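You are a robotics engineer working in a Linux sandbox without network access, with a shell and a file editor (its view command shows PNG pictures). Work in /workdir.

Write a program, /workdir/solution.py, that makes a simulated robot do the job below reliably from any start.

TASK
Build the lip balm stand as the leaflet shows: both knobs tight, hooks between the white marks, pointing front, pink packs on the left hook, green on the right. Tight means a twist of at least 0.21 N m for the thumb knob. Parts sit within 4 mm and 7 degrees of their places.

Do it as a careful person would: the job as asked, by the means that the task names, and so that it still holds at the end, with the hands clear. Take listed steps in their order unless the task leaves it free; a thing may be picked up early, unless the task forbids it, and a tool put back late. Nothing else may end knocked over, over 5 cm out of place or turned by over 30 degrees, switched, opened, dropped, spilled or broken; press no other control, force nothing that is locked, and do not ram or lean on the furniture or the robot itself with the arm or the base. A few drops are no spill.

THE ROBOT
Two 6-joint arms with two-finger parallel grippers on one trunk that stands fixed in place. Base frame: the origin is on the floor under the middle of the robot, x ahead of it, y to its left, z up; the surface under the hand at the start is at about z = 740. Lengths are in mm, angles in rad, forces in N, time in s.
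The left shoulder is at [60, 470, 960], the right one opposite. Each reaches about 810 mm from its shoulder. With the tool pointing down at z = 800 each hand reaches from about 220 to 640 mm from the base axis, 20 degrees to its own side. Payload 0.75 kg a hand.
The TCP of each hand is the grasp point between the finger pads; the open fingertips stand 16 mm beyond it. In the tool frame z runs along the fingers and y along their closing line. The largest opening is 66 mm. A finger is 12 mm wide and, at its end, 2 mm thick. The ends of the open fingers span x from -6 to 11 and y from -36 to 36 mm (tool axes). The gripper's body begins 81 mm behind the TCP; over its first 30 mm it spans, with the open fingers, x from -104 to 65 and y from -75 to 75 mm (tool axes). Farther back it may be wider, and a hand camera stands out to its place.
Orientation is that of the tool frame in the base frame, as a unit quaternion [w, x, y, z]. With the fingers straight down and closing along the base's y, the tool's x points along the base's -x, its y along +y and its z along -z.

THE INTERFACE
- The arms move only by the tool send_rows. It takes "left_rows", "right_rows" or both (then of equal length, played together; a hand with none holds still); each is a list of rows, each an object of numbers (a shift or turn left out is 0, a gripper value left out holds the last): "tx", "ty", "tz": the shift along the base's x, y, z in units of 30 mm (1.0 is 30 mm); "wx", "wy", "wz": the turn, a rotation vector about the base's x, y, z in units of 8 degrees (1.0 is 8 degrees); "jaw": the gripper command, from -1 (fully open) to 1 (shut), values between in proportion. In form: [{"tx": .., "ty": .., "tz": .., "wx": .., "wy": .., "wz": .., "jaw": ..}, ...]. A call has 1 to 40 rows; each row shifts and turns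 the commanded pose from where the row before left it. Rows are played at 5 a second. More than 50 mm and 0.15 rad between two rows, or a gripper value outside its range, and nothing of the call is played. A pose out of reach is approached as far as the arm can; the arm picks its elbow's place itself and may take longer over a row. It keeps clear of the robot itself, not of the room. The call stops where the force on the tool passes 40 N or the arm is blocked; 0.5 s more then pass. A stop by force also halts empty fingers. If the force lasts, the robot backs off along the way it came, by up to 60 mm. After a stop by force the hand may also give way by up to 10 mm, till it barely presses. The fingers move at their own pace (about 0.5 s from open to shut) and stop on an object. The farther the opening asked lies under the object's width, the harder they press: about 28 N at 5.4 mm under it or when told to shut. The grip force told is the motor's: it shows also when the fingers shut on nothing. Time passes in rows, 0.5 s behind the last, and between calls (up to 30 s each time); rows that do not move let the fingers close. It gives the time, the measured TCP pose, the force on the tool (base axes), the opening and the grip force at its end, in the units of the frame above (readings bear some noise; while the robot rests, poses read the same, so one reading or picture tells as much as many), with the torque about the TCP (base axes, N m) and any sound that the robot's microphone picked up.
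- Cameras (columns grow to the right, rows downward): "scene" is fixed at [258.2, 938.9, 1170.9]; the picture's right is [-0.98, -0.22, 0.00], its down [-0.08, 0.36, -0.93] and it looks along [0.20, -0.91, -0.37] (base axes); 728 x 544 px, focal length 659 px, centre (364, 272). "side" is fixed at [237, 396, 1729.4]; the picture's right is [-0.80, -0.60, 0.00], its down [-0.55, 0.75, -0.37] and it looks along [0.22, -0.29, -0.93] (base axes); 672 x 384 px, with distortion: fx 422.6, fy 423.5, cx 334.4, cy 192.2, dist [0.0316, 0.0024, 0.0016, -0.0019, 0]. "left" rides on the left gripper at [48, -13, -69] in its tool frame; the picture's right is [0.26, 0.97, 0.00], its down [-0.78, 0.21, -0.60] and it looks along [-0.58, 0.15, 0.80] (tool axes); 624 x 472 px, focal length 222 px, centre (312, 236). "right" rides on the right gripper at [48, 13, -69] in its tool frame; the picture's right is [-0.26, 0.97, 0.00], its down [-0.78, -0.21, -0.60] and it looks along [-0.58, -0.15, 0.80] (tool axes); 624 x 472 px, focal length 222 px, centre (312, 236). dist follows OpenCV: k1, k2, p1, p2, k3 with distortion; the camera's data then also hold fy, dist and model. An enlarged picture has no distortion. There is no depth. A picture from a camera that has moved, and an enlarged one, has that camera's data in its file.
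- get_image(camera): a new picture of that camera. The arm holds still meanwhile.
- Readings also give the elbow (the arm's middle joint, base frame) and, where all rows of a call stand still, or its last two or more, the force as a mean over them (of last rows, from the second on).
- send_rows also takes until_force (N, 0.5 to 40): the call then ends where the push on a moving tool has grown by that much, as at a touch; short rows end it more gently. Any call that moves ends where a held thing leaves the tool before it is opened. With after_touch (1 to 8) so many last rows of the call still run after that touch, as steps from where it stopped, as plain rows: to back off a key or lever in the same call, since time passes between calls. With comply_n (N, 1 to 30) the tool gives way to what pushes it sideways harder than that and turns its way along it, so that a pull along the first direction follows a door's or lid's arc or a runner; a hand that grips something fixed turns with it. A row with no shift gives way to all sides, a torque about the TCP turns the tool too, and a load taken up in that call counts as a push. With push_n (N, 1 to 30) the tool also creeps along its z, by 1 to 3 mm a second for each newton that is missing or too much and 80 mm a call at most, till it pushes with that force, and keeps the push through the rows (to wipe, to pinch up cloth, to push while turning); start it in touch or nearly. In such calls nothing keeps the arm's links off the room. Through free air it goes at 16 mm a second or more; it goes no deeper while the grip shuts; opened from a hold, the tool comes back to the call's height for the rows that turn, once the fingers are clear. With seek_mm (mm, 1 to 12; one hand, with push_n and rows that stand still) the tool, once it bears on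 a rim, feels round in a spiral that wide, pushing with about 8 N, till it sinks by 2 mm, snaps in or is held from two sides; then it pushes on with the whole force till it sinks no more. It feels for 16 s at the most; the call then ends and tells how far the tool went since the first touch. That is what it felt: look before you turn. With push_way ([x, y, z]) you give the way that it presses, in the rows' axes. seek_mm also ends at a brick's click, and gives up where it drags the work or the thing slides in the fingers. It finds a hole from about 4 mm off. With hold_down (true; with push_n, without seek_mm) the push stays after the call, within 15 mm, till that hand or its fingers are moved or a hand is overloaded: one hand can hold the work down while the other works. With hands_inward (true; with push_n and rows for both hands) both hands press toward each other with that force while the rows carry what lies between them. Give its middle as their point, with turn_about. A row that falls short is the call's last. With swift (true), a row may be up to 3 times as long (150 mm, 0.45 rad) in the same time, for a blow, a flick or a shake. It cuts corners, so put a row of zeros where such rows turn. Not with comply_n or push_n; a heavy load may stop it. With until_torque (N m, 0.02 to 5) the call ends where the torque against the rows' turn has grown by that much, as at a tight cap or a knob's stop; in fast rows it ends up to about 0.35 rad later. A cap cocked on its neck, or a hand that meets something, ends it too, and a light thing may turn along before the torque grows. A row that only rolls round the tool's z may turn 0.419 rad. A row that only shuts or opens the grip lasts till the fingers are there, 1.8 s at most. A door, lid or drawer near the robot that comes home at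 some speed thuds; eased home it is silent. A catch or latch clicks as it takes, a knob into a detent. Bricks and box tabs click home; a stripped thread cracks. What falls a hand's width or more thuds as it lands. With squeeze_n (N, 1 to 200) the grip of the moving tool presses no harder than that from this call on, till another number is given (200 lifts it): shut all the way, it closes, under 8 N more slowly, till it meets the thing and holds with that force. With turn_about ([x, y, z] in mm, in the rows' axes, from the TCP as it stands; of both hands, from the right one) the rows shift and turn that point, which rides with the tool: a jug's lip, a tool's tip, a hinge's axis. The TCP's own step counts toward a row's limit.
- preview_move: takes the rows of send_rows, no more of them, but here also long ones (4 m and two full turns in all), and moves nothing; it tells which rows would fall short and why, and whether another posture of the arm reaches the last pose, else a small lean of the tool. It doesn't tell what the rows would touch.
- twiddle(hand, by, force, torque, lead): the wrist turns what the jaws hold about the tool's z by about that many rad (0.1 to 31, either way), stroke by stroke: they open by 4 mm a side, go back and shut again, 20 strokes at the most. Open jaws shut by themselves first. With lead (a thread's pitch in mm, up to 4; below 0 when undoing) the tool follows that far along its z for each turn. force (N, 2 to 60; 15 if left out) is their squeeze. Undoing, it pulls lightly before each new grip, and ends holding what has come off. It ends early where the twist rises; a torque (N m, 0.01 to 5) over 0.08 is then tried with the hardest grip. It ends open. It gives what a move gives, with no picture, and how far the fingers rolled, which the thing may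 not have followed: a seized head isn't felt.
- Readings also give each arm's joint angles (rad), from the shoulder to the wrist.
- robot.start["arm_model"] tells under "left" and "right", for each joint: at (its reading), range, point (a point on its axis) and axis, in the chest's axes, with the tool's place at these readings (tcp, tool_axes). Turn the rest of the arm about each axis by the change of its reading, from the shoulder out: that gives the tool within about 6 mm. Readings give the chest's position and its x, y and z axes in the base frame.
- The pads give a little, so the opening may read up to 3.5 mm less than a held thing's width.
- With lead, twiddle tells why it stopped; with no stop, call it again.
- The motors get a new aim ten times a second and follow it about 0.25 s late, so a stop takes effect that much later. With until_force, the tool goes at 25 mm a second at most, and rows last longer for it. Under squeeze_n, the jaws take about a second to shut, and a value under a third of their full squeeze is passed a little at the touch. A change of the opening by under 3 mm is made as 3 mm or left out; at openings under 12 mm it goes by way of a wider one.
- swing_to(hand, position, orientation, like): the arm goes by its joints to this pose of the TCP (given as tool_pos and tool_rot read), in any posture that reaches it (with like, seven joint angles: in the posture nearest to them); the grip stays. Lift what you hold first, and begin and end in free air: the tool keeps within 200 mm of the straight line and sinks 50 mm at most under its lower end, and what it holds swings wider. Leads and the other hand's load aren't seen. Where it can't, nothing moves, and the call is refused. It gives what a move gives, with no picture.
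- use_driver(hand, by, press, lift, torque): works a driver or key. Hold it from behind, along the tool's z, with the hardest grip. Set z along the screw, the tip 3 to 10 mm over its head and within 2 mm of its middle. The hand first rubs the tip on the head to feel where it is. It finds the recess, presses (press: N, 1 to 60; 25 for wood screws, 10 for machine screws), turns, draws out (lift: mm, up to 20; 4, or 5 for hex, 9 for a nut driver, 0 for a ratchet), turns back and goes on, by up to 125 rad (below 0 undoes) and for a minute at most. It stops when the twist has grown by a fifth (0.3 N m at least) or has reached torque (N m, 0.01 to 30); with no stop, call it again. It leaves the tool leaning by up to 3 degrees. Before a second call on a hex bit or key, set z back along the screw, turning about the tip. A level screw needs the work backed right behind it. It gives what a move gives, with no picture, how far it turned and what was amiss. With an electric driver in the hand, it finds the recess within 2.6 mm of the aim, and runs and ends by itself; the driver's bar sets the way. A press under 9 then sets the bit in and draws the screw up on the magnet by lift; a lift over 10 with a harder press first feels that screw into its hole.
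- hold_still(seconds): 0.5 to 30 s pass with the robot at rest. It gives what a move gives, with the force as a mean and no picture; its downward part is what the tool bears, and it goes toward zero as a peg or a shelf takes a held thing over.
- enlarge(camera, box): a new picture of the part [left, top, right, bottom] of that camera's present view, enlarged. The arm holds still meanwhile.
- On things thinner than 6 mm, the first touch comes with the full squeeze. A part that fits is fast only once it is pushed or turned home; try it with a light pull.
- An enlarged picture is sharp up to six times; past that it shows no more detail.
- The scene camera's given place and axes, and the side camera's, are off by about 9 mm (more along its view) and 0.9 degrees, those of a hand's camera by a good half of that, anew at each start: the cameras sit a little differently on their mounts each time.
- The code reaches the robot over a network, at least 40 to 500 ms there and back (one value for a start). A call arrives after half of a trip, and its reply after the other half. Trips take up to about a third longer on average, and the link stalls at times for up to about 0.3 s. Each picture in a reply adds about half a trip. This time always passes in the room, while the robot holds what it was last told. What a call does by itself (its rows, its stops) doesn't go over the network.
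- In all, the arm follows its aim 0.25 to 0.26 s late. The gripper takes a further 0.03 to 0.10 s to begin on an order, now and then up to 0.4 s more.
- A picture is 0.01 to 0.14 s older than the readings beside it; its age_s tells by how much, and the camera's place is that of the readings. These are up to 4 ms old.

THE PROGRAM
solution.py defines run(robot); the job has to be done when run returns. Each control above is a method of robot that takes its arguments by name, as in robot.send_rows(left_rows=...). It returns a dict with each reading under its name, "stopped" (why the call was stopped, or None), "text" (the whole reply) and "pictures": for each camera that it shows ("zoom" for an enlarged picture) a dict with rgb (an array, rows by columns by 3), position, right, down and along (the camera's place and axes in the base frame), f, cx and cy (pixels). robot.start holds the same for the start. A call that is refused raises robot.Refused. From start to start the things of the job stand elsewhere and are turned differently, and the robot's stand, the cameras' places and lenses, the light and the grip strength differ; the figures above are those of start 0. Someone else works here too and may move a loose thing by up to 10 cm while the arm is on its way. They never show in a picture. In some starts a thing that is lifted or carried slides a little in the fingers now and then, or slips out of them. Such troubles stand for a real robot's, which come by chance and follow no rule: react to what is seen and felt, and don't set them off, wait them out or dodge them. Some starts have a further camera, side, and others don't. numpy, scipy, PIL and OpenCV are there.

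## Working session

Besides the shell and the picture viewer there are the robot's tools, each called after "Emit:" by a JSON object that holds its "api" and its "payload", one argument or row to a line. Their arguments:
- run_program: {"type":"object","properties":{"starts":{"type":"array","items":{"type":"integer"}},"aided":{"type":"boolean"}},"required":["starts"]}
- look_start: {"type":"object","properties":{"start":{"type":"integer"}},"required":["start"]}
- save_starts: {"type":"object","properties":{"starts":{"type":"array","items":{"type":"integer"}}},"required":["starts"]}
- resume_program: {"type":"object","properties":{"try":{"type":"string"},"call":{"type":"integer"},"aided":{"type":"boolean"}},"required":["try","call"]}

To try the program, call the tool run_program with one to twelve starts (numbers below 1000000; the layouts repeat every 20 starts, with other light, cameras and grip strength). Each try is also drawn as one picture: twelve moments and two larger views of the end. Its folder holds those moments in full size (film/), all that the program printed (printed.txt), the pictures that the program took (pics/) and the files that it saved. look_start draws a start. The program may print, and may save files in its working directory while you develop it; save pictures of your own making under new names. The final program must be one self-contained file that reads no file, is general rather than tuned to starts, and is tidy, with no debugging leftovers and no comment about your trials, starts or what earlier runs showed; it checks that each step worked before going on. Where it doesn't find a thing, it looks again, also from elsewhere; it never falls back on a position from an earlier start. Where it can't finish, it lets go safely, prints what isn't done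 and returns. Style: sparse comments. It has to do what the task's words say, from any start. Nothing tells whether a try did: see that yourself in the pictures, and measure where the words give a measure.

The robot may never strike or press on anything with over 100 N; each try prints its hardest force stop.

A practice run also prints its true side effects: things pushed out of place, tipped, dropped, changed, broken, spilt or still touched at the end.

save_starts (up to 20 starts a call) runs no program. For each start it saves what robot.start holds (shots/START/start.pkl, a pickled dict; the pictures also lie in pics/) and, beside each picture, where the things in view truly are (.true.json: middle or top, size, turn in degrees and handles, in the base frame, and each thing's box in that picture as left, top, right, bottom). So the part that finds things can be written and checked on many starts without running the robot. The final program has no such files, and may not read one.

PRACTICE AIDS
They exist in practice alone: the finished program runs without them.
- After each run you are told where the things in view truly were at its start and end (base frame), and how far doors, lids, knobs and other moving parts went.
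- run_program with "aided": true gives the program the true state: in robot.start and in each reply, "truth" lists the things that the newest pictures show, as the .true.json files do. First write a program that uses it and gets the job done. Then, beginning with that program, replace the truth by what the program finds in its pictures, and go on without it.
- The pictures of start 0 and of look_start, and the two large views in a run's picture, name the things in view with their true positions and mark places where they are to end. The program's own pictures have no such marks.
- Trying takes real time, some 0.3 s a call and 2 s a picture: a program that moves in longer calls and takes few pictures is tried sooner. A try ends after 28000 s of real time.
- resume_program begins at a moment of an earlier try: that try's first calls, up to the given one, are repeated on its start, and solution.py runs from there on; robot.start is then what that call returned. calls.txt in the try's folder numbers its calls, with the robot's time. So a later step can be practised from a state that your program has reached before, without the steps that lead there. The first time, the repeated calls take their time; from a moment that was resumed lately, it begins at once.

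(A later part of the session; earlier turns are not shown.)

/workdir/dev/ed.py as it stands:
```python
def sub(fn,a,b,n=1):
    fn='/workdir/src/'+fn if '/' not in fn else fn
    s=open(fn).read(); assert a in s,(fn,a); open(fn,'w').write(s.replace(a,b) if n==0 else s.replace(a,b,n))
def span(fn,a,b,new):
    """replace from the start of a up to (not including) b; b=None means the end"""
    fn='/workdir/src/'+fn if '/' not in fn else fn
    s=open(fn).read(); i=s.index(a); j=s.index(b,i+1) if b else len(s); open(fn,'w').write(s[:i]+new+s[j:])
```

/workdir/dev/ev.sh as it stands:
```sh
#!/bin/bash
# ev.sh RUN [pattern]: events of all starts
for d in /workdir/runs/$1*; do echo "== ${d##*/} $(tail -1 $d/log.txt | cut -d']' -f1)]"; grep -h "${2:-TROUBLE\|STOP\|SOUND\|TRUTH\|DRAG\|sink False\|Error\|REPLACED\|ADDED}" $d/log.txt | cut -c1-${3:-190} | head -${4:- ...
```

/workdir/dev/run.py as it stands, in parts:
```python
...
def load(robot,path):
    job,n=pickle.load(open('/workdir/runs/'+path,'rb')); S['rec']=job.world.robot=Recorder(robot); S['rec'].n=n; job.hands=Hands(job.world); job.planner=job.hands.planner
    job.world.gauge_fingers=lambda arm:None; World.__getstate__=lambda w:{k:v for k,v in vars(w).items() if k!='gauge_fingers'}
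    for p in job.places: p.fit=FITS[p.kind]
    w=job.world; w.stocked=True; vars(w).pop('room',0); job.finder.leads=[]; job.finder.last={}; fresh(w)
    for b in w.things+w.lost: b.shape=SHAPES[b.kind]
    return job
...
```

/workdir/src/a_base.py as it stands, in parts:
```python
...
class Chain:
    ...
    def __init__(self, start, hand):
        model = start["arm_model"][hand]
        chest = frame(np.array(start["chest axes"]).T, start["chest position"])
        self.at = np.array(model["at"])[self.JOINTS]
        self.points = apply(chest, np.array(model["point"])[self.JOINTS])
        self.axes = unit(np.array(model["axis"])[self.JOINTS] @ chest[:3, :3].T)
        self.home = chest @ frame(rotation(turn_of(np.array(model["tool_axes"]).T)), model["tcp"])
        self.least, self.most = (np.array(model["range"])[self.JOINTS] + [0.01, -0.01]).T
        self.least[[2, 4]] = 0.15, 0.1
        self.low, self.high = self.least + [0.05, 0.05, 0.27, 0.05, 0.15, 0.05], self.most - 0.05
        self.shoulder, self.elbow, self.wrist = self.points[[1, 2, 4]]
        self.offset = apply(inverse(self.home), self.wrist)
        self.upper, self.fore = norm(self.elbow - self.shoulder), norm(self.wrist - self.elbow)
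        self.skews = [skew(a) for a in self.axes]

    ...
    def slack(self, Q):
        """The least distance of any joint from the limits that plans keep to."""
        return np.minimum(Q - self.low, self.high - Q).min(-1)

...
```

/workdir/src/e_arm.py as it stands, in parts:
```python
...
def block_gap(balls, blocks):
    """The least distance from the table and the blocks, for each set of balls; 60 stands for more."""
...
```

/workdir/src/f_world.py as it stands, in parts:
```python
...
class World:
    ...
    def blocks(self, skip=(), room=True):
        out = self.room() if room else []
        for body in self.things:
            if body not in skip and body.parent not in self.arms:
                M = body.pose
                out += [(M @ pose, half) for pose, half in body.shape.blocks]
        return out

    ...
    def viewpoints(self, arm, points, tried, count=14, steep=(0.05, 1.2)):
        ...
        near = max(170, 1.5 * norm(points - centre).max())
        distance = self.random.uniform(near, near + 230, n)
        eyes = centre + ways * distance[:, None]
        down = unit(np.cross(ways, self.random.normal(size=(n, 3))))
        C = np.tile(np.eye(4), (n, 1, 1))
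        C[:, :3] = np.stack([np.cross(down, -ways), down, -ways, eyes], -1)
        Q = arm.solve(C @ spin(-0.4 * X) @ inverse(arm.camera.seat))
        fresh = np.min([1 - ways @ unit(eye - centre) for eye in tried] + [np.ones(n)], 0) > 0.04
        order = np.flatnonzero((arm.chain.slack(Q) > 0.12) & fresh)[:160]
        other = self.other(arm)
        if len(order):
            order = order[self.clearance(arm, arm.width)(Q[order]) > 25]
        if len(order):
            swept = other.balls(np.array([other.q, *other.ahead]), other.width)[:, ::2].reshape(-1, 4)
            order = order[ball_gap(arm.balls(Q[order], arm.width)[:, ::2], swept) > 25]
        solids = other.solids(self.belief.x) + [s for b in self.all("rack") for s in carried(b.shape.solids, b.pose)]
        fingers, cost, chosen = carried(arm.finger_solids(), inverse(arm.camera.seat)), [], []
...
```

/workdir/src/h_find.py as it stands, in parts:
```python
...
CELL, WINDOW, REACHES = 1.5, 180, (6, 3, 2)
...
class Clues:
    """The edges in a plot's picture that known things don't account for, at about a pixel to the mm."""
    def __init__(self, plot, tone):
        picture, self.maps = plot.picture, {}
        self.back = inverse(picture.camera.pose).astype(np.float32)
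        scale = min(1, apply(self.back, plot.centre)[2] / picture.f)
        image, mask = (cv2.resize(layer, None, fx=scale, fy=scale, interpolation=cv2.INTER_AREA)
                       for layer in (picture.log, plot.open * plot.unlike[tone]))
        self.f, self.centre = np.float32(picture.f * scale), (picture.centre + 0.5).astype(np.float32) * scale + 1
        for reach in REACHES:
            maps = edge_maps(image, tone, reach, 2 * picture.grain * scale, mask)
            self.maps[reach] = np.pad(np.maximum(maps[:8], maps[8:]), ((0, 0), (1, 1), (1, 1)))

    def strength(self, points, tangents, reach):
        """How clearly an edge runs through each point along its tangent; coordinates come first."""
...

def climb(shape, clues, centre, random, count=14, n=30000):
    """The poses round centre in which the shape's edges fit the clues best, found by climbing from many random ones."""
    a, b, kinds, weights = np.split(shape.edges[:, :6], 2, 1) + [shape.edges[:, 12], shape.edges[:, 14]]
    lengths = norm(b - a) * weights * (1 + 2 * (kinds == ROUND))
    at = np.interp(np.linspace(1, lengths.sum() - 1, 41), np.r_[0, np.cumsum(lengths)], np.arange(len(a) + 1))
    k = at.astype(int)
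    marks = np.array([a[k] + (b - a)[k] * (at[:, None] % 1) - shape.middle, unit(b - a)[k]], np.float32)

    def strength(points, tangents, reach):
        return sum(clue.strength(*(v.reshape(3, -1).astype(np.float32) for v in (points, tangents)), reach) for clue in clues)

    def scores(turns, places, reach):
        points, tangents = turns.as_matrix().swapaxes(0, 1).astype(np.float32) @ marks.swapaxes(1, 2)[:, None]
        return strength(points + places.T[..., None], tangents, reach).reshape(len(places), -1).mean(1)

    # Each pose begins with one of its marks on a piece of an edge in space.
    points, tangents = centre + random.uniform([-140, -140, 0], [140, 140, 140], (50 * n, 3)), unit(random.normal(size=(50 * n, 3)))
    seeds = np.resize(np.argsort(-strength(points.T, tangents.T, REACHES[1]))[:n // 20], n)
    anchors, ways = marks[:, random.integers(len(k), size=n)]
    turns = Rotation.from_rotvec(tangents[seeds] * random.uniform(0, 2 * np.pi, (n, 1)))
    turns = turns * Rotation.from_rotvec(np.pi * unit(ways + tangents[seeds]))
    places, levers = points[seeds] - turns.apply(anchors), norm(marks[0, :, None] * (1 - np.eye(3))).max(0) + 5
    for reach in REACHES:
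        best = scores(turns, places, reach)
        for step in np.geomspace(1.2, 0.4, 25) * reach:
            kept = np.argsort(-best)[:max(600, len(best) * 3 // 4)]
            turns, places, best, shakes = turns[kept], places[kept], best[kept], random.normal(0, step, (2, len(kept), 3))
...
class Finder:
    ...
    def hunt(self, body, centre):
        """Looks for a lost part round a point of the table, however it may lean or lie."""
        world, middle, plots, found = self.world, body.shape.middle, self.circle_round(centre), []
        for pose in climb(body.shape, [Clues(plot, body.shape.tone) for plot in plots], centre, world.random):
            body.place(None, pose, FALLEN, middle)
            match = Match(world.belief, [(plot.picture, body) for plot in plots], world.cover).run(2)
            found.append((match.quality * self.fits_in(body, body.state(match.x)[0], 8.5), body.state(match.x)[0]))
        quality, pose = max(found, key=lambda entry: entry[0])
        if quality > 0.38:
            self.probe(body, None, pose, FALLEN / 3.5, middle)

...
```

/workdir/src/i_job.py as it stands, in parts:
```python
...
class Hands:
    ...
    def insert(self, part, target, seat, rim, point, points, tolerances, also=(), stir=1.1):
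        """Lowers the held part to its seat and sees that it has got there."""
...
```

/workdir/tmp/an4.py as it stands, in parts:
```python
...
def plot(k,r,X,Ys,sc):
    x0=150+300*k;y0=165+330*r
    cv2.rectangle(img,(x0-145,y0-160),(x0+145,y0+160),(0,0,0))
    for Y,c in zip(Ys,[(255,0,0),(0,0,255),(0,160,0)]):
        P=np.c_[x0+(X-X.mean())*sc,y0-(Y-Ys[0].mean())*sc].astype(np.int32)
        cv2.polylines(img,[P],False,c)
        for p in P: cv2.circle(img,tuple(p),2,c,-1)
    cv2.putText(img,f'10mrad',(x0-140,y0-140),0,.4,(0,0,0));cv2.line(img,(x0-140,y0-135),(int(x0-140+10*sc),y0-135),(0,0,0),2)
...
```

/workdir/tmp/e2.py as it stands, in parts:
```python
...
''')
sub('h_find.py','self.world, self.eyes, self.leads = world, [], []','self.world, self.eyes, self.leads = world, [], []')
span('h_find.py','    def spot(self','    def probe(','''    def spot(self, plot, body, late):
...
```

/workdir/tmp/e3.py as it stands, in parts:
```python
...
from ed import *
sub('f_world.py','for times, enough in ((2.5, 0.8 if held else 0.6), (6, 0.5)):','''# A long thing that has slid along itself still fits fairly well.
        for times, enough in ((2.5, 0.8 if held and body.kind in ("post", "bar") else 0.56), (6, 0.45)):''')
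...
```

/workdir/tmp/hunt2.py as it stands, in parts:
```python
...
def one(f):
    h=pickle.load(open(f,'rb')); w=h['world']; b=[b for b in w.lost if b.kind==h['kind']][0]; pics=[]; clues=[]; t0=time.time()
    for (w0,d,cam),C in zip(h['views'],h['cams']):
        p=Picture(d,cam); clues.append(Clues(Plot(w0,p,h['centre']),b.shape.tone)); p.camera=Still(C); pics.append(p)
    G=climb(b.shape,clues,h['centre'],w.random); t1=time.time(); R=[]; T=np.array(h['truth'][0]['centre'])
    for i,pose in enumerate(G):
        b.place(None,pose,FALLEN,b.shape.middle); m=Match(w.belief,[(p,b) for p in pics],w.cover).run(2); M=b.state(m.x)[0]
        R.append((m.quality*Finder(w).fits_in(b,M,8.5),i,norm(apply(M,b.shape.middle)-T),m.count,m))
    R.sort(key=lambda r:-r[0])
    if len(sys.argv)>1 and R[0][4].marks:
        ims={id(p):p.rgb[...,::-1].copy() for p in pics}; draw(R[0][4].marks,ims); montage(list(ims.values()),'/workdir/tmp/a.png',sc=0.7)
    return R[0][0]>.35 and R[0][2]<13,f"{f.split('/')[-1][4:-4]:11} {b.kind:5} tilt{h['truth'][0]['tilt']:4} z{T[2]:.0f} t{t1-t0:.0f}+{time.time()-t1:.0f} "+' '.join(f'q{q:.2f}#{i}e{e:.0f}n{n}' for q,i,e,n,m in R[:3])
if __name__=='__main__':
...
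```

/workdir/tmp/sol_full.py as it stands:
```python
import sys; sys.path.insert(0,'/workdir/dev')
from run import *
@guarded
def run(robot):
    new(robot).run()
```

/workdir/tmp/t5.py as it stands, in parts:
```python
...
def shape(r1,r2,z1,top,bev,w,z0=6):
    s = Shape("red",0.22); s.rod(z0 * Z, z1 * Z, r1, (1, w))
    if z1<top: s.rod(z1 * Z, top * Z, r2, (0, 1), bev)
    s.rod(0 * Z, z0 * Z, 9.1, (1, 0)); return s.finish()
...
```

View /workdir/tmp/a.png

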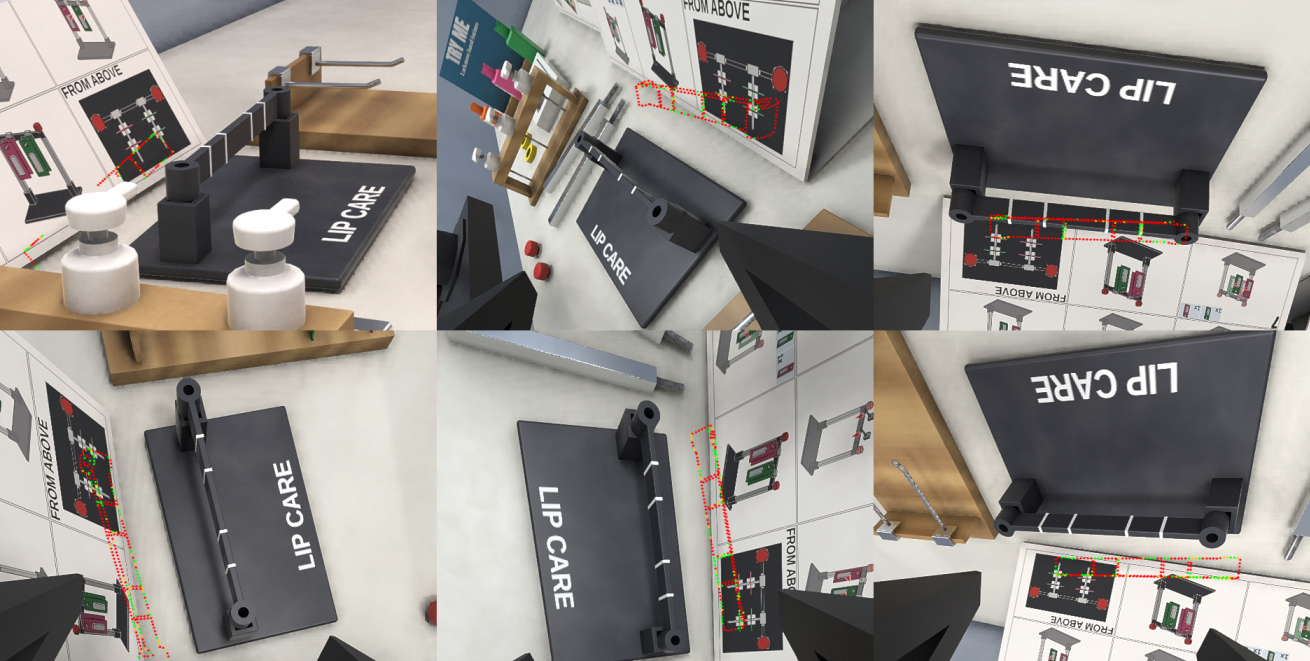

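```bash
cd /workdir && export OMP_NUM_THREADS=1 && python3 - <<'E'
import sys; sys.path.insert(0,'dev')
from ed import *
sub('h_find.py','for layer in (picture.log, plot.open * plot.unlike[tone]))','for layer in (picture.log, plot.open * plot.unlike[tone] ** (tone != "dark")))')
sub('h_find.py','def climb(shape, clues, centre, random, count=14, n=30000):','def climb(shape, clues, centre, blocks, random, count=14, n=30000):')
sub('h_find.py','''    seeds = np.resize(np.argsort(-strength(points.T, tangents.T, REACHES[1]))[:n // 20], n)
''','''    free = block_gap(points[:, None] @ np.eye(3, 4), blocks) > 0
    seeds = np.resize(np.argsort(-strength(points.T, tangents.T, REACHES[1]) * free)[:n // 20], n)
''')
sub('h_find.py','''        for pose in climb(body.shape, [Clues(plot, body.shape.tone) for plot in plots], centre, world.random):
''','''        for pose in climb(body.shape, [Clues(plot, body.shape.tone) for plot in plots], centre, world.blocks(), world.random):
''')
sub('/workdir/tmp/hunt2.py',"h['centre'],w.random)","h['centre'],w.blocks(),w.random)")
sub('/workdir/tmp/hunt2.py',"R[0][2]<13","R[0][2]<16")
sub('a_base.py',"self.most - 0.05\n","self.most - 0.05\n        self.high[2] = 2.55\n")
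sub('f_world.py',"(arm.chain.slack(Q) > 0.12) & fresh)","(arm.chain.slack(Q) > 0.12) & fresh & (eyes[:, 0] > 140))")
E
python3 tmp/hunt2.py | grep "XX\|bar\| of "; python3 - <<'E'
import pickle
print(pickle.load(open('/workdir/shots/0/start.pkl','rb'))['arm_model']['left']['range'])
E
```

```text
XX start22_100 bar   tilt   0 z798 t5+5 q0.16#8e375n1458 q0.15#7e389n1321 q0.14#13e464n1397
XX start22_126 bar   tilt   0 z798 t5+5 q0.11#11e363n1310 q0.11#7e381n1381 q0.11#9e384n1422
   start22_60  bar   tilt   0 z798 t6+6 q0.59#12e2n1596 q0.58#9e2n1597 q0.58#0e2n1596
XX start23_117 knob  tilt  42 z754 t5+2 q0.33#10e10n318 q0.31#0e7n336 q0.31#12e9n324
XX start25_151 bar   tilt   0 z798 t5+6 q0.20#1e123n1374 q0.18#9e125n1337 q0.18#10e125n1341
   start25_63  bar   tilt   0 z798 t5+6 q0.58#6e0n1646 q0.58#10e0n1649 q0.58#13e0n1648
XX start25_95  bar   tilt   0 z798 t6+5 q0.17#8e345n1366 q0.15#12e363n1333 q0.13#2e329n1285
XX start27_66  knob  tilt 180 z751 t5+2 q0.27#2e367n335 q0.25#7e372n356 q0.24#5e372n343
XX start33_51  knob  tilt   0 z750 t4+2 q0.29#4e298n250 q0.28#6e285n207 q0.27#2e298n229
   start34_55  bar   tilt   0 z798 t5+6 q0.65#5e2n1629 q0.65#2e2n1628 q0.65#10e2n1628
37 of 44
[[-3.05433, 3.05433], [-1.81514, 1.22173], [0.0, 0.0], [0.03491, 3.10669], [-3.05433, 3.05433], [-1.8326, 2.19911], [-3.05433, 3.05433]]
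```

```bash
cd /workdir && cp tmp/sol_full.py solution.py && rm -rf tmp/src_bak6 && cp -r src tmp/src_bak6
df -h /workdir | tail -1; du -sh runs
```

```text
/dev/vda        252G   14G   68G  17% /
12G	runs
```

Emit:
{"api": "run_program", "payload": {
  "starts": [40,41,43,45,46,47,48,49,51,52,53,54],
  "aided": true
}}

```text
start 40: the program ran to its end; ended at 1556 s after 1022 calls; force stops 0; side effects: none; picture: runs/043_start40/film.png
truly, at the start (base frame, mm): stand foot middle [512.0, 185.0, 764.0], turned 170.0 degrees; square post middle [547.0, 328.0, 748.0], turned -93.0 degrees; square post middle [543.0, 402.0, 748.0], turned -101.0 degrees; cross bar middle [342.0, 163.0, 750.0], turned -91.0 degrees; display hook middle [572.0, -56.0, 787.0], turned -83.0 degrees; lip balm pack middle [375.0, -80.0, 801.0], turned -83.0 degrees; lip balm pack middle [449.0, -156.0, 801.0], turned -83.0 degrees; display hook middle [582.0, -140.0, 787.0], turned -83.0 degrees; lip balm pack middle [385.0, -163.0, 801.0], turned -83.0 degrees; lip balm pack middle [439.0, -72.0, 801.0], turned -83.0 degrees; thumb knob middle [313.0, 332.0, 750.0], turned 64.0 degrees; thumb knob middle [355.0, 405.0, 750.0], turned 56.0 degrees; lotion pump middle [473.0, 484.0, 815.0], turned 0.0 degrees; lotion pump middle [398.0, 484.0, 815.0], turned 0.0 degrees; lotion pump middle [548.0, 484.0, 815.0], turned 0.0 degrees; pump rack middle [473.0, 490.0, 785.0], turned -90.0 degrees
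truly, at the end (base frame, mm): stand foot middle [521.0, 194.0, 764.0], turned 164.0 degrees; square post middle [608.0, 139.0, 864.0], turned -106.0 degrees; square post middle [419.0, 191.0, 864.0], turned 163.0 degrees; cross bar middle [513.0, 165.0, 952.0], turned 165.0 degrees; display hook middle [484.0, 218.0, 953.0], turned 165.0 degrees; lip balm pack middle [570.0, 210.0, 905.0], turned 165.0 degrees; lip balm pack middle [562.0, 181.0, 904.0], turned 165.0 degrees; display hook middle [566.0, 195.0, 953.0], turned 165.0 degrees; lip balm pack middle [480.0, 204.0, 904.0], turned 165.0 degrees; lip balm pack middle [488.0, 232.0, 905.0], turned 165.0 degrees; thumb knob middle [608.0, 139.0, 972.0], turned -140.0 degrees; thumb knob middle [419.0, 192.0, 972.0], turned -168.0 degrees; lotion pump middle [398.0, 484.0, 815.0], turned 0.0 degrees; lotion pump middle [473.0, 484.0, 815.0], turned 0.0 degrees; lotion pump middle [548.0, 484.0, 815.0], turned 0.0 degrees; pump rack middle [473.0, 490.0, 785.0], turned -90.0 degrees
Trying again: the thumb knob has shifted
The stand is built.

start 41: the program ran to its end; ended at 1418 s after 917 calls; force stops 0; side effects: none; picture: runs/043_start41/film.png
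truly, at the start (base frame, mm): stand foot middle [521.0, 158.0, 764.0], turned 9.0 degrees; square post middle [517.0, 312.0, 748.0], turned -86.0 degrees; square post middle [512.0, 410.0, 748.0], turned -80.0 degrees; cross bar middle [357.0, 138.0, 750.0], turned -89.0 degrees; display hook middle [528.0, -58.0, 787.0], turned -71.0 degrees; lip balm pack middle [340.0, -123.0, 801.0], turned -71.0 degrees; lip balm pack middle [429.0, -181.0, 801.0], turned -71.0 degrees; display hook middle [556.0, -137.0, 787.0], turned -71.0 degrees; lip balm pack middle [368.0, -203.0, 801.0], turned -71.0 degrees; lip balm pack middle [402.0, -102.0, 801.0], turned -71.0 degrees; thumb knob middle [332.0, 334.0, 750.0], turned 84.0 degrees; thumb knob middle [323.0, 393.0, 750.0], turned 113.0 degrees; parts block middle [469.0, -123.0, 768.0], turned -71.0 degrees; lotion pump middle [398.0, 484.0, 815.0], turned 0.0 degrees; lotion pump middle [473.0, 484.0, 815.0], turned 0.0 degrees
truly, at the end (base frame, mm): stand foot middle [521.0, 158.0, 764.0], turned 9.0 degrees; square post middle [419.0, 172.0, 864.0], turned -83.0 degrees; square post middle [613.0, 202.0, 864.0], turned -82.0 degrees; cross bar middle [516.0, 186.0, 952.0], turned -171.0 degrees; display hook middle [564.0, 150.0, 953.0], turned 9.0 degrees; lip balm pack middle [479.0, 152.0, 904.0], turned 9.0 degrees; lip balm pack middle [483.0, 123.0, 905.0], turned 9.0 degrees; display hook middle [481.0, 137.0, 953.0], turned 9.0 degrees; lip balm pack middle [567.0, 135.0, 905.0], turned 9.0 degrees; lip balm pack middle [562.0, 164.0, 904.0], turned 8.0 degrees; thumb knob middle [419.0, 171.0, 972.0], turned 100.0 degrees; thumb knob middle [613.0, 202.0, 972.0], turned -19.0 degrees; lotion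 pump middle [398.0, 484.0, 815.0], turned 0.0 degrees; lotion pump middle [473.0, 484.0, 815.0], turned 0.0 degrees; lotion pump middle [548.0, 484.0, 815.0], turned 0.0 degrees; pump rack middle [473.0, 490.0, 785.0], turned -90.0 degrees
Trying again: the post had to be drawn into the open first
The stand is built.

start 43: the program ran to its end; ended at 1689 s after 1065 calls; force stops 0; side effects: none; picture: runs/043_start43/film.png
truly, at the start (base frame, mm): stand foot middle [468.0, 99.0, 764.0], turned -86.0 degrees; square post middle [470.0, 267.0, 748.0], turned -87.0 degrees; square post middle [431.0, 354.0, 748.0], turned -77.0 degrees; cross bar middle [295.0, 93.0, 750.0], turned -72.0 degrees; display hook middle [543.0, -118.0, 787.0], turned -89.0 degrees; lip balm pack middle [344.0, -122.0, 801.0], turned -89.0 degrees; lip balm pack middle [410.0, -204.0, 801.0], turned -89.0 degrees; display hook middle [544.0, -202.0, 787.0], turned -89.0 degrees; lip balm pack middle [345.0, -206.0, 801.0], turned -89.0 degrees; lip balm pack middle [409.0, -120.0, 801.0], turned -89.0 degrees; thumb knob middle [317.0, 244.0, 750.0], turned -8.0 degrees; thumb knob middle [269.0, 395.0, 750.0], turned 10.0 degrees; parts block middle [466.0, -161.0, 768.0], turned -89.0 degrees; lotion pump middle [348.0, 434.0, 815.0], turned 0.0 degrees; lotion pump middle [423.0, 434.0, 815.0], turned 0.0 degrees; lotion pump middle [498.0, 434.0, 815.0], turned 0.0 degrees
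truly, at the end (base frame, mm): stand foot middle [511.0, 58.0, 764.0], turned -85.0 degrees; square post middle [550.0, -36.0, 864.0], turned -176.0 degrees; square post middle [531.0, 158.0, 864.0], turned -84.0 degrees; cross bar middle [540.0, 61.0, 952.0], turned -85.0 degrees; display hook middle [501.0, 15.0, 953.0], turned -85.0 degrees; lip balm pack middle [507.0, 100.0, 904.0], turned -84.0 degrees; lip balm pack middle [478.0, 98.0, 905.0], turned -85.0 degrees; display hook middle [493.0, 99.0, 953.0], turned -85.0 degrees; lip balm pack middle [518.0, 17.0, 904.0], turned -94.0 degrees; lip balm pack middle [487.0, 14.0, 905.0], turned -84.0 degrees; thumb knob middle [549.0, -36.0, 972.0], turned 43.0 degrees; thumb knob middle [531.0, 158.0, 972.0], turned -148.0 degrees; lotion pump middle [348.0, 434.0, 815.0], turned 0.0 degrees; lotion pump middle [423.0, 434.0, 815.0], turned 0.0 degrees; lotion pump middle [498.0, 434.0, 815.0], turned 0.0 degrees; pump rack middle [423.0, 440.0, 785.0], turned -90.0 degrees
Trying again: the post has slipped out
Trying again: the green pack wasn't caught
The rear green pack may sit amiss.
The stand is built.

start 45: the program ran to its end; ended at 1665 s after 1069 calls; force stops 0; side effects: none; picture: runs/043_start45/film.png
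truly, at the start (base frame, mm): stand foot middle [539.0, 146.0, 764.0], turned -94.0 degrees; square post middle [520.0, 315.0, 748.0], turned -90.0 degrees; square post middle [498.0, 400.0, 748.0], turned -84.0 degrees; cross bar middle [359.0, 165.0, 750.0], turned -121.0 degrees; display hook middle [601.0, -86.0, 787.0], turned -106.0 degrees; lip balm pack middle [410.0, -32.0, 801.0], turned -106.0 degrees; lip balm pack middle [449.0, -130.0, 801.0], turned -106.0 degrees; display hook middle [578.0, -167.0, 787.0], turned -106.0 degrees; lip balm pack middle [387.0, -113.0, 801.0], turned -106.0 degrees; lip balm pack middle [472.0, -50.0, 801.0], turned -106.0 degrees; thumb knob middle [346.0, 317.0, 750.0], turned -61.0 degrees; thumb knob middle [345.0, 410.0, 750.0], turned 153.0 degrees; parts block middle [515.0, -105.0, 768.0], turned -106.0 degrees; lotion pump middle [398.0, 484.0, 815.0], turned 0.0 degrees; lotion pump middle [473.0, 484.0, 815.0], turned 0.0 degrees; lotion pump middle [548.0, 484.0, 815.0], turned 0.0 degrees
truly, at the end (base frame, mm): stand foot middle [539.0, 146.0, 764.0], turned -94.0 degrees; square post middle [560.0, 45.0, 864.0], turned -95.0 degrees; square post middle [575.0, 242.0, 864.0], turned -94.0 degrees; cross bar middle [566.0, 144.0, 952.0], turned -94.0 degrees; display hook middle [520.0, 105.0, 952.0], turned -94.0 degrees; lip balm pack middle [540.0, 188.0, 904.0], turned -94.0 degrees; lip balm pack middle [510.0, 190.0, 905.0], turned -96.0 degrees; display hook middle [526.0, 189.0, 952.0], turned -94.0 degrees; lip balm pack middle [533.0, 104.0, 904.0], turned -93.0 degrees; lip balm pack middle [505.0, 106.0, 905.0], turned -94.0 degrees; thumb knob middle [574.0, 242.0, 973.0], turned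 116.0 degrees; thumb knob middle [559.0, 45.0, 973.0], turned -6.0 degrees; lotion pump middle [398.0, 484.0, 815.0], turned 0.0 degrees; lotion pump middle [473.0, 484.0, 815.0], turned 0.0 degrees; lotion pump middle [548.0, 484.0, 815.0], turned 0.0 degrees; pump rack middle [473.0, 490.0, 785.0], turned -90.0 degrees
The stand is built.

start 46: the program ran to its end; ended at 1621 s after 1014 calls; force stops 0; side effects: none; picture: runs/043_start46/film.png
truly, at the start (base frame, mm): stand foot middle [482.0, 104.0, 764.0], turned -105.0 degrees; square post middle [452.0, 276.0, 748.0], turned -94.0 degrees; square post middle [461.0, 353.0, 748.0], turned -103.0 degrees; cross bar middle [281.0, 53.0, 750.0], turned -86.0 degrees; display hook middle [564.0, -97.0, 787.0], turned -77.0 degrees; lip balm pack middle [370.0, -141.0, 801.0], turned -77.0 degrees; lip balm pack middle [452.0, -208.0, 801.0], turned -77.0 degrees; display hook middle [583.0, -178.0, 787.0], turned -77.0 degrees; lip balm pack middle [389.0, -223.0, 801.0], turned -77.0 degrees; lip balm pack middle [433.0, -126.0, 801.0], turned -77.0 degrees; thumb knob middle [298.0, 279.0, 750.0], turned 96.0 degrees; thumb knob middle [306.0, 341.0, 750.0], turned 94.0 degrees; parts block middle [498.0, -155.0, 768.0], turned -77.0 degrees; lotion pump middle [348.0, 434.0, 815.0], turned 0.0 degrees; lotion pump middle [423.0, 434.0, 815.0], turned 0.0 degrees; lotion pump middle [498.0, 434.0, 815.0], turned 0.0 degrees
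truly, at the end (base frame, mm): stand foot middle [482.0, 104.0, 764.0], turned -105.0 degrees; square post middle [536.0, 191.0, 864.0], turned -106.0 degrees; square post middle [485.0, 2.0, 864.0], turned -105.0 degrees; cross bar middle [511.0, 96.0, 952.0], turned -105.0 degrees; display hook middle [458.0, 67.0, 953.0], turned -105.0 degrees; lip balm pack middle [465.0, 151.0, 905.0], turned -105.0 degrees; lip balm pack middle [494.0, 143.0, 904.0], turned -105.0 degrees; display hook middle [480.0, 147.0, 953.0], turned -105.0 degrees; lip balm pack middle [472.0, 63.0, 904.0], turned -105.0 degrees; lip balm pack middle [443.0, 71.0, 905.0], turned -106.0 degrees; thumb knob middle [535.0, 191.0, 972.0], turned -91.0 degrees; thumb knob middle [485.0, 2.0, 972.0], turned -145.0 degrees; lotion pump middle [348.0, 434.0, 815.0], turned 0.0 degrees; lotion pump middle [423.0, 434.0, 815.0], turned 0.0 degrees; lotion pump middle [498.0, 434.0, 815.0], turned 0.0 degrees; pump rack middle [423.0, 440.0, 785.0], turned -90.0 degrees
The stand is built.

start 47: the program ran to its end; ended at 1497 s after 1044 calls; force stops 0; side effects: none; picture: runs/043_start47/film.png
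truly, at the start (base frame, mm): stand foot middle [548.0, 169.0, 764.0], turned -92.0 degrees; square post middle [520.0, 315.0, 748.0], turned -90.0 degrees; square post middle [495.0, 390.0, 748.0], turned -96.0 degrees; cross bar middle [350.0, 153.0, 750.0], turned -58.0 degrees; display hook middle [556.0, -22.0, 787.0], turned -94.0 degrees; lip balm pack middle [358.0, -10.0, 801.0], turned -94.0 degrees; lip balm pack middle [418.0, -98.0, 801.0], turned -94.0 degrees; display hook middle [551.0, -106.0, 787.0], turned -94.0 degrees; lip balm pack middle [353.0, -94.0, 801.0], turned -94.0 degrees; lip balm pack middle [423.0, -14.0, 801.0], turned -94.0 degrees; thumb knob middle [337.0, 292.0, 750.0], turned 111.0 degrees; thumb knob middle [317.0, 417.0, 750.0], turned 104.0 degrees; lotion pump middle [398.0, 484.0, 815.0], turned 0.0 degrees; parts block middle [477.0, -60.0, 768.0], turned -94.0 degrees; lotion pump middle [473.0, 484.0, 815.0], turned 0.0 degrees; lotion pump middle [548.0, 484.0, 815.0], turned 0.0 degrees
truly, at the end (base frame, mm): stand foot middle [548.0, 169.0, 764.0], turned -92.0 degrees; square post middle [582.0, 265.0, 864.0], turned -94.0 degrees; square post middle [574.0, 70.0, 864.0], turned -94.0 degrees; cross bar middle [578.0, 167.0, 952.0], turned -92.0 degrees; display hook middle [533.0, 127.0, 953.0], turned -92.0 degrees; lip balm pack middle [550.0, 209.0, 905.0], turned -92.0 degrees; lip balm pack middle [521.0, 211.0, 905.0], turned -92.0 degrees; display hook middle [536.0, 210.0, 953.0], turned -92.0 degrees; lip balm pack middle [548.0, 127.0, 905.0], turned -92.0 degrees; lip balm pack middle [518.0, 128.0, 905.0], turned -92.0 degrees; thumb knob middle [582.0, 265.0, 972.0], turned -113.0 degrees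; thumb knob middle [573.0, 70.0, 972.0], turned -46.0 degrees; lotion pump middle [398.0, 484.0, 815.0], turned 0.0 degrees; lotion pump middle [473.0, 484.0, 815.0], turned 0.0 degrees; lotion pump middle [548.0, 484.0, 815.0], turned 0.0 degrees; pump rack middle [473.0, 490.0, 785.0], turned -90.0 degrees
The stand is built.

start 48: the program ran to its end; ended at 1911 s after 1135 calls; force stops 0; side effects: none; picture: runs/043_start48/film.png
truly, at the start (base frame, mm): stand foot middle [514.0, 196.0, 764.0], turned 179.0 degrees; square post middle [506.0, 311.0, 748.0], turned -92.0 degrees; square post middle [516.0, 403.0, 748.0], turned -79.0 degrees; cross bar middle [323.0, 126.0, 750.0], turned -71.0 degrees; display hook middle [522.0, -37.0, 787.0], turned -87.0 degrees; lip balm pack middle [323.0, -47.0, 801.0], turned -87.0 degrees; lip balm pack middle [393.0, -128.0, 801.0], turned -87.0 degrees; display hook middle [526.0, -121.0, 787.0], turned -87.0 degrees; lip balm pack middle [328.0, -131.0, 801.0], turned -87.0 degrees; lip balm pack middle [388.0, -44.0, 801.0], turned -87.0 degrees; thumb knob middle [324.0, 324.0, 750.0], turned 59.0 degrees; thumb knob middle [320.0, 399.0, 750.0], turned 76.0 degrees; parts block middle [447.0, -83.0, 768.0], turned -87.0 degrees; lotion pump middle [398.0, 484.0, 815.0], turned 0.0 degrees; lotion pump middle [473.0, 484.0, 815.0], turned 0.0 degrees; lotion pump middle [548.0, 484.0, 815.0], turned 0.0 degrees
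truly, at the end (base frame, mm): stand foot middle [453.0, 142.0, 764.0], turned -87.0 degrees; square post middle [489.0, 45.0, 864.0], turned -87.0 degrees; square post middle [477.0, 242.0, 864.0], turned 3.0 degrees; cross bar middle [482.0, 143.0, 952.0], turned 94.0 degrees; display hook middle [437.0, 181.0, 953.0], turned -86.0 degrees; lip balm pack middle [452.0, 182.0, 904.0], turned -85.0 degrees; lip balm pack middle [420.0, 180.0, 905.0], turned -86.0 degrees; display hook middle [442.0, 99.0, 953.0], turned -86.0 degrees; lip balm pack middle [456.0, 100.0, 904.0], turned -86.0 degrees; lip balm pack middle [427.0, 98.0, 905.0], turned -86.0 degrees; thumb knob middle [488.0, 45.0, 972.0], turned -64.0 degrees; thumb knob middle [476.0, 242.0, 972.0], turned 17.0 degrees; lotion pump middle [398.0, 484.0, 815.0], turned 0.0 degrees; lotion pump middle [473.0, 484.0, 815.0], turned 0.0 degrees; lotion pump middle [548.0, 484.0, 815.0], turned 0.0 degrees; pump rack middle [473.0, 490.0, 785.0], turned -90.0 degrees
Trying again: no free way for the left arm
The stand is built.

start 49: the program ran to its end; ended at 1444 s after 1049 calls; force stops 0; side effects: none; picture: runs/043_start49/film.png
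truly, at the start (base frame, mm): stand foot middle [479.0, 202.0, 764.0], turned 123.0 degrees; square post middle [525.0, 377.0, 748.0], turned -90.0 degrees; square post middle [488.0, 416.0, 748.0], turned -92.0 degrees; cross bar middle [296.0, 205.0, 750.0], turned 84.0 degrees; display hook middle [508.0, -20.0, 787.0], turned -85.0 degrees; lip balm pack middle [310.0, -35.0, 801.0], turned -85.0 degrees; lip balm pack middle [381.0, -114.0, 801.0], turned -85.0 degrees; display hook middle [515.0, -103.0, 787.0], turned -85.0 degrees; lip balm pack middle [317.0, -119.0, 801.0], turned -85.0 degrees; lip balm pack middle [375.0, -30.0, 801.0], turned -85.0 degrees; thumb knob middle [318.0, 379.0, 750.0], turned 107.0 degrees; thumb knob middle [310.0, 469.0, 750.0], turned 10.0 degrees; parts block middle [435.0, -67.0, 768.0], turned -85.0 degrees; lotion pump middle [398.0, 534.0, 815.0], turned 0.0 degrees; lotion pump middle [473.0, 534.0, 815.0], turned 0.0 degrees; lotion pump middle [548.0, 534.0, 815.0], turned 0.0 degrees
truly, at the end (base frame, mm): stand foot middle [479.0, 202.0, 764.0], turned 123.0 degrees; square post middle [401.0, 269.0, 864.0], turned -59.0 degrees; square post middle [507.0, 104.0, 864.0], turned -149.0 degrees; cross bar middle [453.0, 187.0, 952.0], turned 123.0 degrees; display hook middle [466.0, 246.0, 953.0], turned 123.0 degrees; lip balm pack middle [525.0, 183.0, 905.0], turned 123.0 degrees; lip balm pack middle [501.0, 167.0, 905.0], turned 123.0 degrees; display hook middle [512.0, 175.0, 953.0], turned 123.0 degrees; lip balm pack middle [480.0, 254.0, 905.0], turned 123.0 degrees; lip balm pack middle [455.0, 238.0, 905.0], turned 123.0 degrees; thumb knob middle [401.0, 269.0, 972.0], turned 120.0 degrees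; thumb knob middle [507.0, 104.0, 972.0], turned -172.0 degrees; lotion pump middle [398.0, 534.0, 815.0], turned 0.0 degrees; lotion pump middle [473.0, 534.0, 815.0], turned 0.0 degrees; teal t-shirt middle [475.0, -429.0, 763.0], its own corners (two of the hem, then the upper outer ends) [[398.0, -478.0, 742.0], [484.0, -509.0, 755.0], [557.0, -492.0, 751.0], [407.0, -346.0, 741.0]], the middle of its top edge [586.0, -423.0, 754.0], 24% lying open; lotion pump middle [548.0, 534.0, 815.0], turned 0.0 degrees
The stand is built.

start 51: the program ran to its end; ended at 1279 s after 927 calls; force stops 0; side effects: none; picture: runs/043_start51/film.png
truly, at the start (base frame, mm): stand foot middle [569.0, 193.0, 764.0], turned -19.0 degrees; square post middle [558.0, 346.0, 748.0], turned -86.0 degrees; square post middle [566.0, 438.0, 748.0], turned -80.0 degrees; cross bar middle [370.0, 190.0, 750.0], turned -88.0 degrees; display hook middle [566.0, 14.0, 787.0], turned -79.0 degrees; lip balm pack middle [370.0, -22.0, 801.0], turned -79.0 degrees; lip balm pack middle [449.0, -93.0, 801.0], turned -79.0 degrees; display hook middle [581.0, -68.0, 787.0], turned -79.0 degrees; lip balm pack middle [386.0, -105.0, 801.0], turned -79.0 degrees; lip balm pack middle [434.0, -10.0, 801.0], turned -79.0 degrees; thumb knob middle [408.0, 335.0, 750.0], turned 95.0 degrees; thumb knob middle [399.0, 388.0, 750.0], turned 91.0 degrees; parts block middle [498.0, -41.0, 768.0], turned -79.0 degrees; lotion pump middle [448.0, 534.0, 815.0], turned 0.0 degrees; lotion pump middle [523.0, 534.0, 815.0], turned 0.0 degrees; pump rack middle [523.0, 540.0, 785.0], turned -90.0 degrees
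truly, at the end (base frame, mm): stand foot middle [569.0, 193.0, 764.0], turned -19.0 degrees; square post middle [671.0, 190.0, 864.0], turned -111.0 degrees; square post middle [486.0, 253.0, 864.0], turned 160.0 degrees; cross bar middle [578.0, 221.0, 952.0], turned 162.0 degrees; display hook middle [525.0, 194.0, 953.0], turned -18.0 degrees; lip balm pack middle [530.0, 207.0, 905.0], turned -19.0 degrees; lip balm pack middle [521.0, 180.0, 905.0], turned -18.0 degrees; display hook middle [606.0, 167.0, 953.0], turned -18.0 degrees; lip balm pack middle [601.0, 151.0, 905.0], turned -18.0 degrees; lip balm pack middle [610.0, 179.0, 905.0], turned -18.0 degrees; thumb knob middle [671.0, 189.0, 972.0], turned -8.0 degrees; thumb knob middle [486.0, 253.0, 972.0], turned 98.0 degrees; lotion pump middle [448.0, 534.0, 815.0], turned 0.0 degrees; lotion pump middle [523.0, 534.0, 815.0], turned 0.0 degrees; teal t-shirt middle [525.0, -429.0, 763.0], its own corners (two of the hem, then the upper outer ends) [[448.0, -478.0, 742.0], [534.0, -509.0, 755.0], [607.0, -492.0, 751.0], [457.0, -346.0, 741.0]], the middle of its top edge [636.0, -423.0, 754.0], 24% lying open; pump rack middle [523.0, 540.0, 785.0], turned -90.0 degrees
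The stand is built.

start 52: the program ran to its end; ended at 1666 s after 1190 calls; force stops 0; side effects: none; picture: runs/043_start52/film.png
truly, at the start (base frame, mm): stand foot middle [489.0, -2.0, 764.0], turned -97.0 degrees; square post middle [544.0, 166.0, 748.0], turned -98.0 degrees; square post middle [495.0, 253.0, 748.0], turned -93.0 degrees; cross bar middle [372.0, 13.0, 750.0], turned -90.0 degrees; display hook middle [532.0, -207.0, 787.0], turned -85.0 degrees; lip balm pack middle [334.0, -224.0, 801.0], turned -85.0 degrees; lip balm pack middle [406.0, -302.0, 801.0], turned -85.0 degrees; display hook middle [539.0, -291.0, 787.0], turned -85.0 degrees; lip balm pack middle [341.0, -308.0, 801.0], turned -85.0 degrees; lip balm pack middle [398.0, -219.0, 801.0], turned -85.0 degrees; thumb knob middle [308.0, 173.0, 750.0], turned 162.0 degrees; thumb knob middle [335.0, 277.0, 750.0], turned -90.0 degrees; parts block middle [459.0, -256.0, 768.0], turned -85.0 degrees; lotion pump middle [398.0, 334.0, 815.0], turned 0.0 degrees; lotion pump middle [473.0, 334.0, 815.0], turned 0.0 degrees; lotion pump middle [548.0, 334.0, 815.0], turned 0.0 degrees
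truly, at the end (base frame, mm): stand foot middle [489.0, -2.0, 764.0], turned -97.0 degrees; square post middle [531.0, 91.0, 864.0], turned -97.0 degrees; square post middle [507.0, -102.0, 864.0], turned 82.0 degrees; cross bar middle [519.0, -6.0, 952.0], turned -97.0 degrees; display hook middle [471.0, -43.0, 953.0], turned -97.0 degrees; lip balm pack middle [466.0, 45.0, 905.0], turned -97.0 degrees; lip balm pack middle [496.0, 41.0, 904.0], turned -97.0 degrees; display hook middle [482.0, 42.0, 953.0], turned -97.0 degrees; lip balm pack middle [457.0, -42.0, 905.0], turned -97.0 degrees; lip balm pack middle [487.0, -46.0, 904.0], turned -98.0 degrees; thumb knob middle [506.0, -102.0, 972.0], turned -6.0 degrees; thumb knob middle [531.0, 91.0, 972.0], turned 102.0 degrees; lotion pump middle [398.0, 334.0, 815.0], turned 0.0 degrees; lotion pump middle [473.0, 334.0, 815.0], turned 0.0 degrees; pump rack middle [473.0, 340.0, 785.0], turned -90.0 degrees; lotion pump middle [548.0, 334.0, 815.0], turned 0.0 degrees
Trying again: the post has slipped out
The stand is built.

start 53: the program ran to its end; ended at 1682 s after 1039 calls; force stops 0; side effects: none; picture: runs/043_start53/film.png
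truly, at the start (base frame, mm): stand foot middle [481.0, 138.0, 764.0], turned -90.0 degrees; square post middle [525.0, 284.0, 748.0], turned -88.0 degrees; square post middle [522.0, 413.0, 748.0], turned -101.0 degrees; cross bar middle [329.0, 123.0, 750.0], turned 94.0 degrees; display hook middle [526.0, -94.0, 787.0], turned -104.0 degrees; lip balm pack middle [333.0, -46.0, 801.0], turned -104.0 degrees; lip balm pack middle [376.0, -143.0, 801.0], turned -104.0 degrees; display hook middle [505.0, -175.0, 787.0], turned -104.0 degrees; lip balm pack middle [313.0, -127.0, 801.0], turned -104.0 degrees; lip balm pack middle [396.0, -61.0, 801.0], turned -104.0 degrees; thumb knob middle [371.0, 328.0, 750.0], turned -58.0 degrees; thumb knob middle [322.0, 397.0, 750.0], turned -138.0 degrees; lotion pump middle [398.0, 484.0, 815.0], turned 0.0 degrees; lotion pump middle [473.0, 484.0, 815.0], turned 0.0 degrees; lotion pump middle [548.0, 484.0, 815.0], turned 0.0 degrees; parts block middle [441.0, -116.0, 768.0], turned -104.0 degrees
truly, at the end (base frame, mm): stand foot middle [481.0, 138.0, 764.0], turned -90.0 degrees; square post middle [512.0, 39.0, 864.0], turned 180.0 degrees; square post middle [511.0, 236.0, 864.0], turned 179.0 degrees; cross bar middle [512.0, 137.0, 952.0], turned 90.0 degrees; display hook middle [469.0, 95.0, 953.0], turned -90.0 degrees; lip balm pack middle [484.0, 179.0, 905.0], turned -90.0 degrees; lip balm pack middle [454.0, 178.0, 905.0], turned -90.0 degrees; display hook middle [468.0, 179.0, 953.0], turned -90.0 degrees; lip balm pack middle [483.0, 95.0, 905.0], turned -90.0 degrees; lip balm pack middle [452.0, 95.0, 906.0], turned -90.0 degrees; thumb knob middle [511.0, 236.0, 972.0], turned -52.0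 degrees; thumb knob middle [511.0, 38.0, 972.0], turned 69.0 degrees; lotion pump middle [398.0, 484.0, 815.0], turned 0.0 degrees; lotion pump middle [473.0, 484.0, 815.0], turned 0.0 degrees; lotion pump middle [548.0, 484.0, 815.0], turned 0.0 degrees; pump rack middle [473.0, 490.0, 785.0], turned -90.0 degrees
The stand is built.

start 54: the program ran to its end; ended at 1472 s after 916 calls; force stops 0; side effects: none; picture: runs/043_start54/film.png
truly, at the start (base frame, mm): stand foot middle [491.0, 103.0, 764.0], turned -84.0 degrees; square post middle [463.0, 277.0, 748.0], turned -91.0 degrees; square post middle [477.0, 346.0, 748.0], turned -104.0 degrees; cross bar middle [353.0, 131.0, 750.0], turned -97.0 degrees; display hook middle [531.0, -97.0, 787.0], turned -86.0 degrees; lip balm pack middle [332.0, -111.0, 801.0], turned -86.0 degrees; lip balm pack middle [403.0, -190.0, 801.0], turned -86.0 degrees; display hook middle [537.0, -181.0, 787.0], turned -86.0 degrees; lip balm pack middle [338.0, -195.0, 801.0], turned -86.0 degrees; lip balm pack middle [397.0, -107.0, 801.0], turned -86.0 degrees; thumb knob middle [291.0, 214.0, 750.0], turned 115.0 degrees; thumb knob middle [278.0, 294.0, 750.0], turned 74.0 degrees; parts block middle [457.0, -145.0, 768.0], turned -86.0 degrees; lotion pump middle [348.0, 434.0, 815.0], turned 0.0 degrees; lotion pump middle [423.0, 434.0, 815.0], turned 0.0 degrees; lotion pump middle [498.0, 434.0, 815.0], turned 0.0 degrees
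truly, at the end (base frame, mm): stand foot middle [491.0, 102.0, 764.0], turned -84.0 degrees; square post middle [530.0, 8.0, 864.0], turned -176.0 degrees; square post middle [510.0, 203.0, 864.0], turned -86.0 degrees; cross bar middle [520.0, 106.0, 952.0], turned -84.0 degrees; display hook middle [473.0, 143.0, 953.0], turned -84.0 degrees; lip balm pack middle [489.0, 145.0, 904.0], turned -83.0 degrees; lip balm pack middle [458.0, 142.0, 905.0], turned -84.0 degrees; display hook middle [482.0, 60.0, 953.0], turned -84.0 degrees; lip balm pack middle [467.0, 58.0, 905.0], turned -84.0 degrees; lip balm pack middle [495.0, 61.0, 905.0], turned -84.0 degrees; thumb knob middle [510.0, 203.0, 972.0], turned -104.0 degrees; thumb knob middle [530.0, 8.0, 972.0], turned -53.0 degrees; lotion pump middle [348.0, 434.0, 815.0], turned 0.0 degrees; lotion pump middle [423.0, 434.0, 815.0], turned 0.0 degrees; lotion pump middle [498.0, 434.0, 815.0], turned 0.0 degrees; pump rack middle [423.0, 440.0, 785.0], turned -90.0 degrees
Trying again: the left arm was stopped on its way
The stand is built.
```

```bash
cd /workdir; dev/ev.sh 043 "TROUBLE\|STOP\|CORRECT\|Error" 170 14 | grep -v "^== .*\]$" ; grep -n "PLACE\|MISFIT\|CHECKPOINT" runs/043_start43/log.txt | tail -32 | cut -c1-120
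```

```text
[174 t289 c55] TROUBLE the thumb knob has shifted | grasp < fetch < mount < advance
[97 t152 c40] TROUBLE the post had to be drawn into the open first | grasp < fetch < mount < advance
[76 t121 c33] STOP send_rows stopped in row 8 (left hand): the held thing left the tool; the commanded pose is now the measured one 
[76 t121 c33] TROUBLE the post has slipped out | send < drive < line < lift < fetch < mount < advance
[831 t1347 c118] CORRECT left hook True
[913 t1476 c130] TROUBLE the green pack wasn't caught | grasp < fetch < mount < advance
[1059 t1673 c150] CORRECT rear green pack False
[894 t1311 c106] CORRECT right hook True
[715 t1203 c97] TROUBLE no free way for the left arm | travel < drag < draw_foot < advance
[737 t1248 c98] STOP send_rows stopped in row 2 (left hand): the arm was blocked (hand on something outside); the commanded pose is now the measured one 
[760 t1280 c99] STOP send_rows stopped in row 2 (left hand): the arm was blocked (hand on something outside); the commanded pose is now the measured one 
[990 t1670 c138] CORRECT right hook True
[156 t226 c49] STOP send_rows None  right_elbow: [129.2, -269.1, 1179.9] left joints allow a turn about the tool's z of: [0.175, -0.524] chest position: [0.0, -0.1, 960.0
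[1035 t1431 c151] CORRECT front green pack True
[74 t110 c32] STOP send_rows stopped in row 5 (left hand): the held thing left the tool; the commanded pose is now the measured one 
[74 t110 c32] TROUBLE the post has slipped out | send < drive < line < lift < fetch < mount < advance
[770 t1235 c112] STOP send_rows stopped in row 24 (left hand): the arm was blocked; the commanded pose is now the measured one 
[810 t1318 c121] STOP send_rows None 44] right_elbow: [69.9, -360.2, 1245.0] left joints allow a turn about the tool's z of: [0.0, -3.491] chest position: [0.1, -0.0, 960
[810 t1318 c121] TROUBLE the left arm was stopped on its way | travel < grasp < fetch < mount < advance
415:[195 t357 c71] MISFIT cross bar [-0.0 -1.5 -0.6 | -0.2 0.0 0.2]
416:[195 t357 c71] CHECKPOINT 3 call 195
417:[195 t357 c72] PLACE right knob 3.4
657:[527 t854 c88] CHECKPOINT 4 call 527
658:[527 t854 c89] PLACE left knob 23.5
871:[767 t1245 c103] CHECKPOINT 5 call 767
872:[767 t1245 c111] PLACE left hook 6.5
917:[804 t1312 c116] MISFIT left hook [3.7 0.0 0.4 | 1.2 0.1 -0.2]
950:[832 t1347 c119] MISFIT left hook [-0.4 0.1 0.3 | 1.5 -0.4 0.5]
951:[832 t1347 c119] CHECKPOINT 6 call 832
952:[832 t1347 c119] PLACE right hook 7.9
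996:[863 t1395 c123] MISFIT right hook [-0.4 0.1 0.1 | 0.4 -0.2 -0.2]
997:[863 t1395 c123] CHECKPOINT 7 call 863
998:[863 t1395 c124] PLACE rear pink pack 2.3
1046:[899 t1448 c128] MISFIT rear pink pack [1.5 -1.0 0.8 | -3.8 -1.6 0.4]
1047:[899 t1448 c128] CHECKPOINT 8 call 899
1048:[899 t1448 c129] PLACE rear green pack 5.6
1067:[915 t1479 c131] PLACE rear green pack 5.7
1139:[981 t1566 c136] MISFIT rear green pack [0.4 -0.4 0.9 | -2.6 1.2 -0.0]
1140:[981 t1566 c136] CHECKPOINT 9 call 981
1141:[981 t1566 c137] PLACE front pink pack 3.3
1197:[1021 t1635 c143] MISFIT front pink pack [-0.5 -0.1 0.9 | -2.8 -0.3 0.1]
1198:[1021 t1635 c143] CHECKPOINT 10 call 1021
1199:[1021 t1635 c144] PLACE front green pack 1.1
1254:[1053 t1673 c148] MISFIT front green pack [-0.7 0.7 0.4 | -2.7 0.2 0.3]
1255:[1053 t1673 c148] CHECKPOINT 11 call 1053
1259:[1054 t1673 c148] MISFIT left hook [-0.3 0.3 -0.2 | 0.9 -0.2 0.0]
1263:[1055 t1673 c149] MISFIT right hook [-0.5 -0.0 0.3 | 1.2 -0.7 0.4]
1271:[1057 t1673 c149] MISFIT rear pink pack [0.9 -0.6 0.8 | -3.4 -1.3 0.6]
1280:[1059 t1673 c150] MISFIT rear green pack [0.6 2.2 0.6 | -3.0 0.9 -10.2]
1287:[1060 t1673 c150] MISFIT front pink pack [-0.5 0.1 0.8 | -2.7 -0.3 0.1]
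1295:[1062 t1673 c151] MISFIT front green pack [-0.5 0.5 0.5 | -2.8 0.5 0.1]
```

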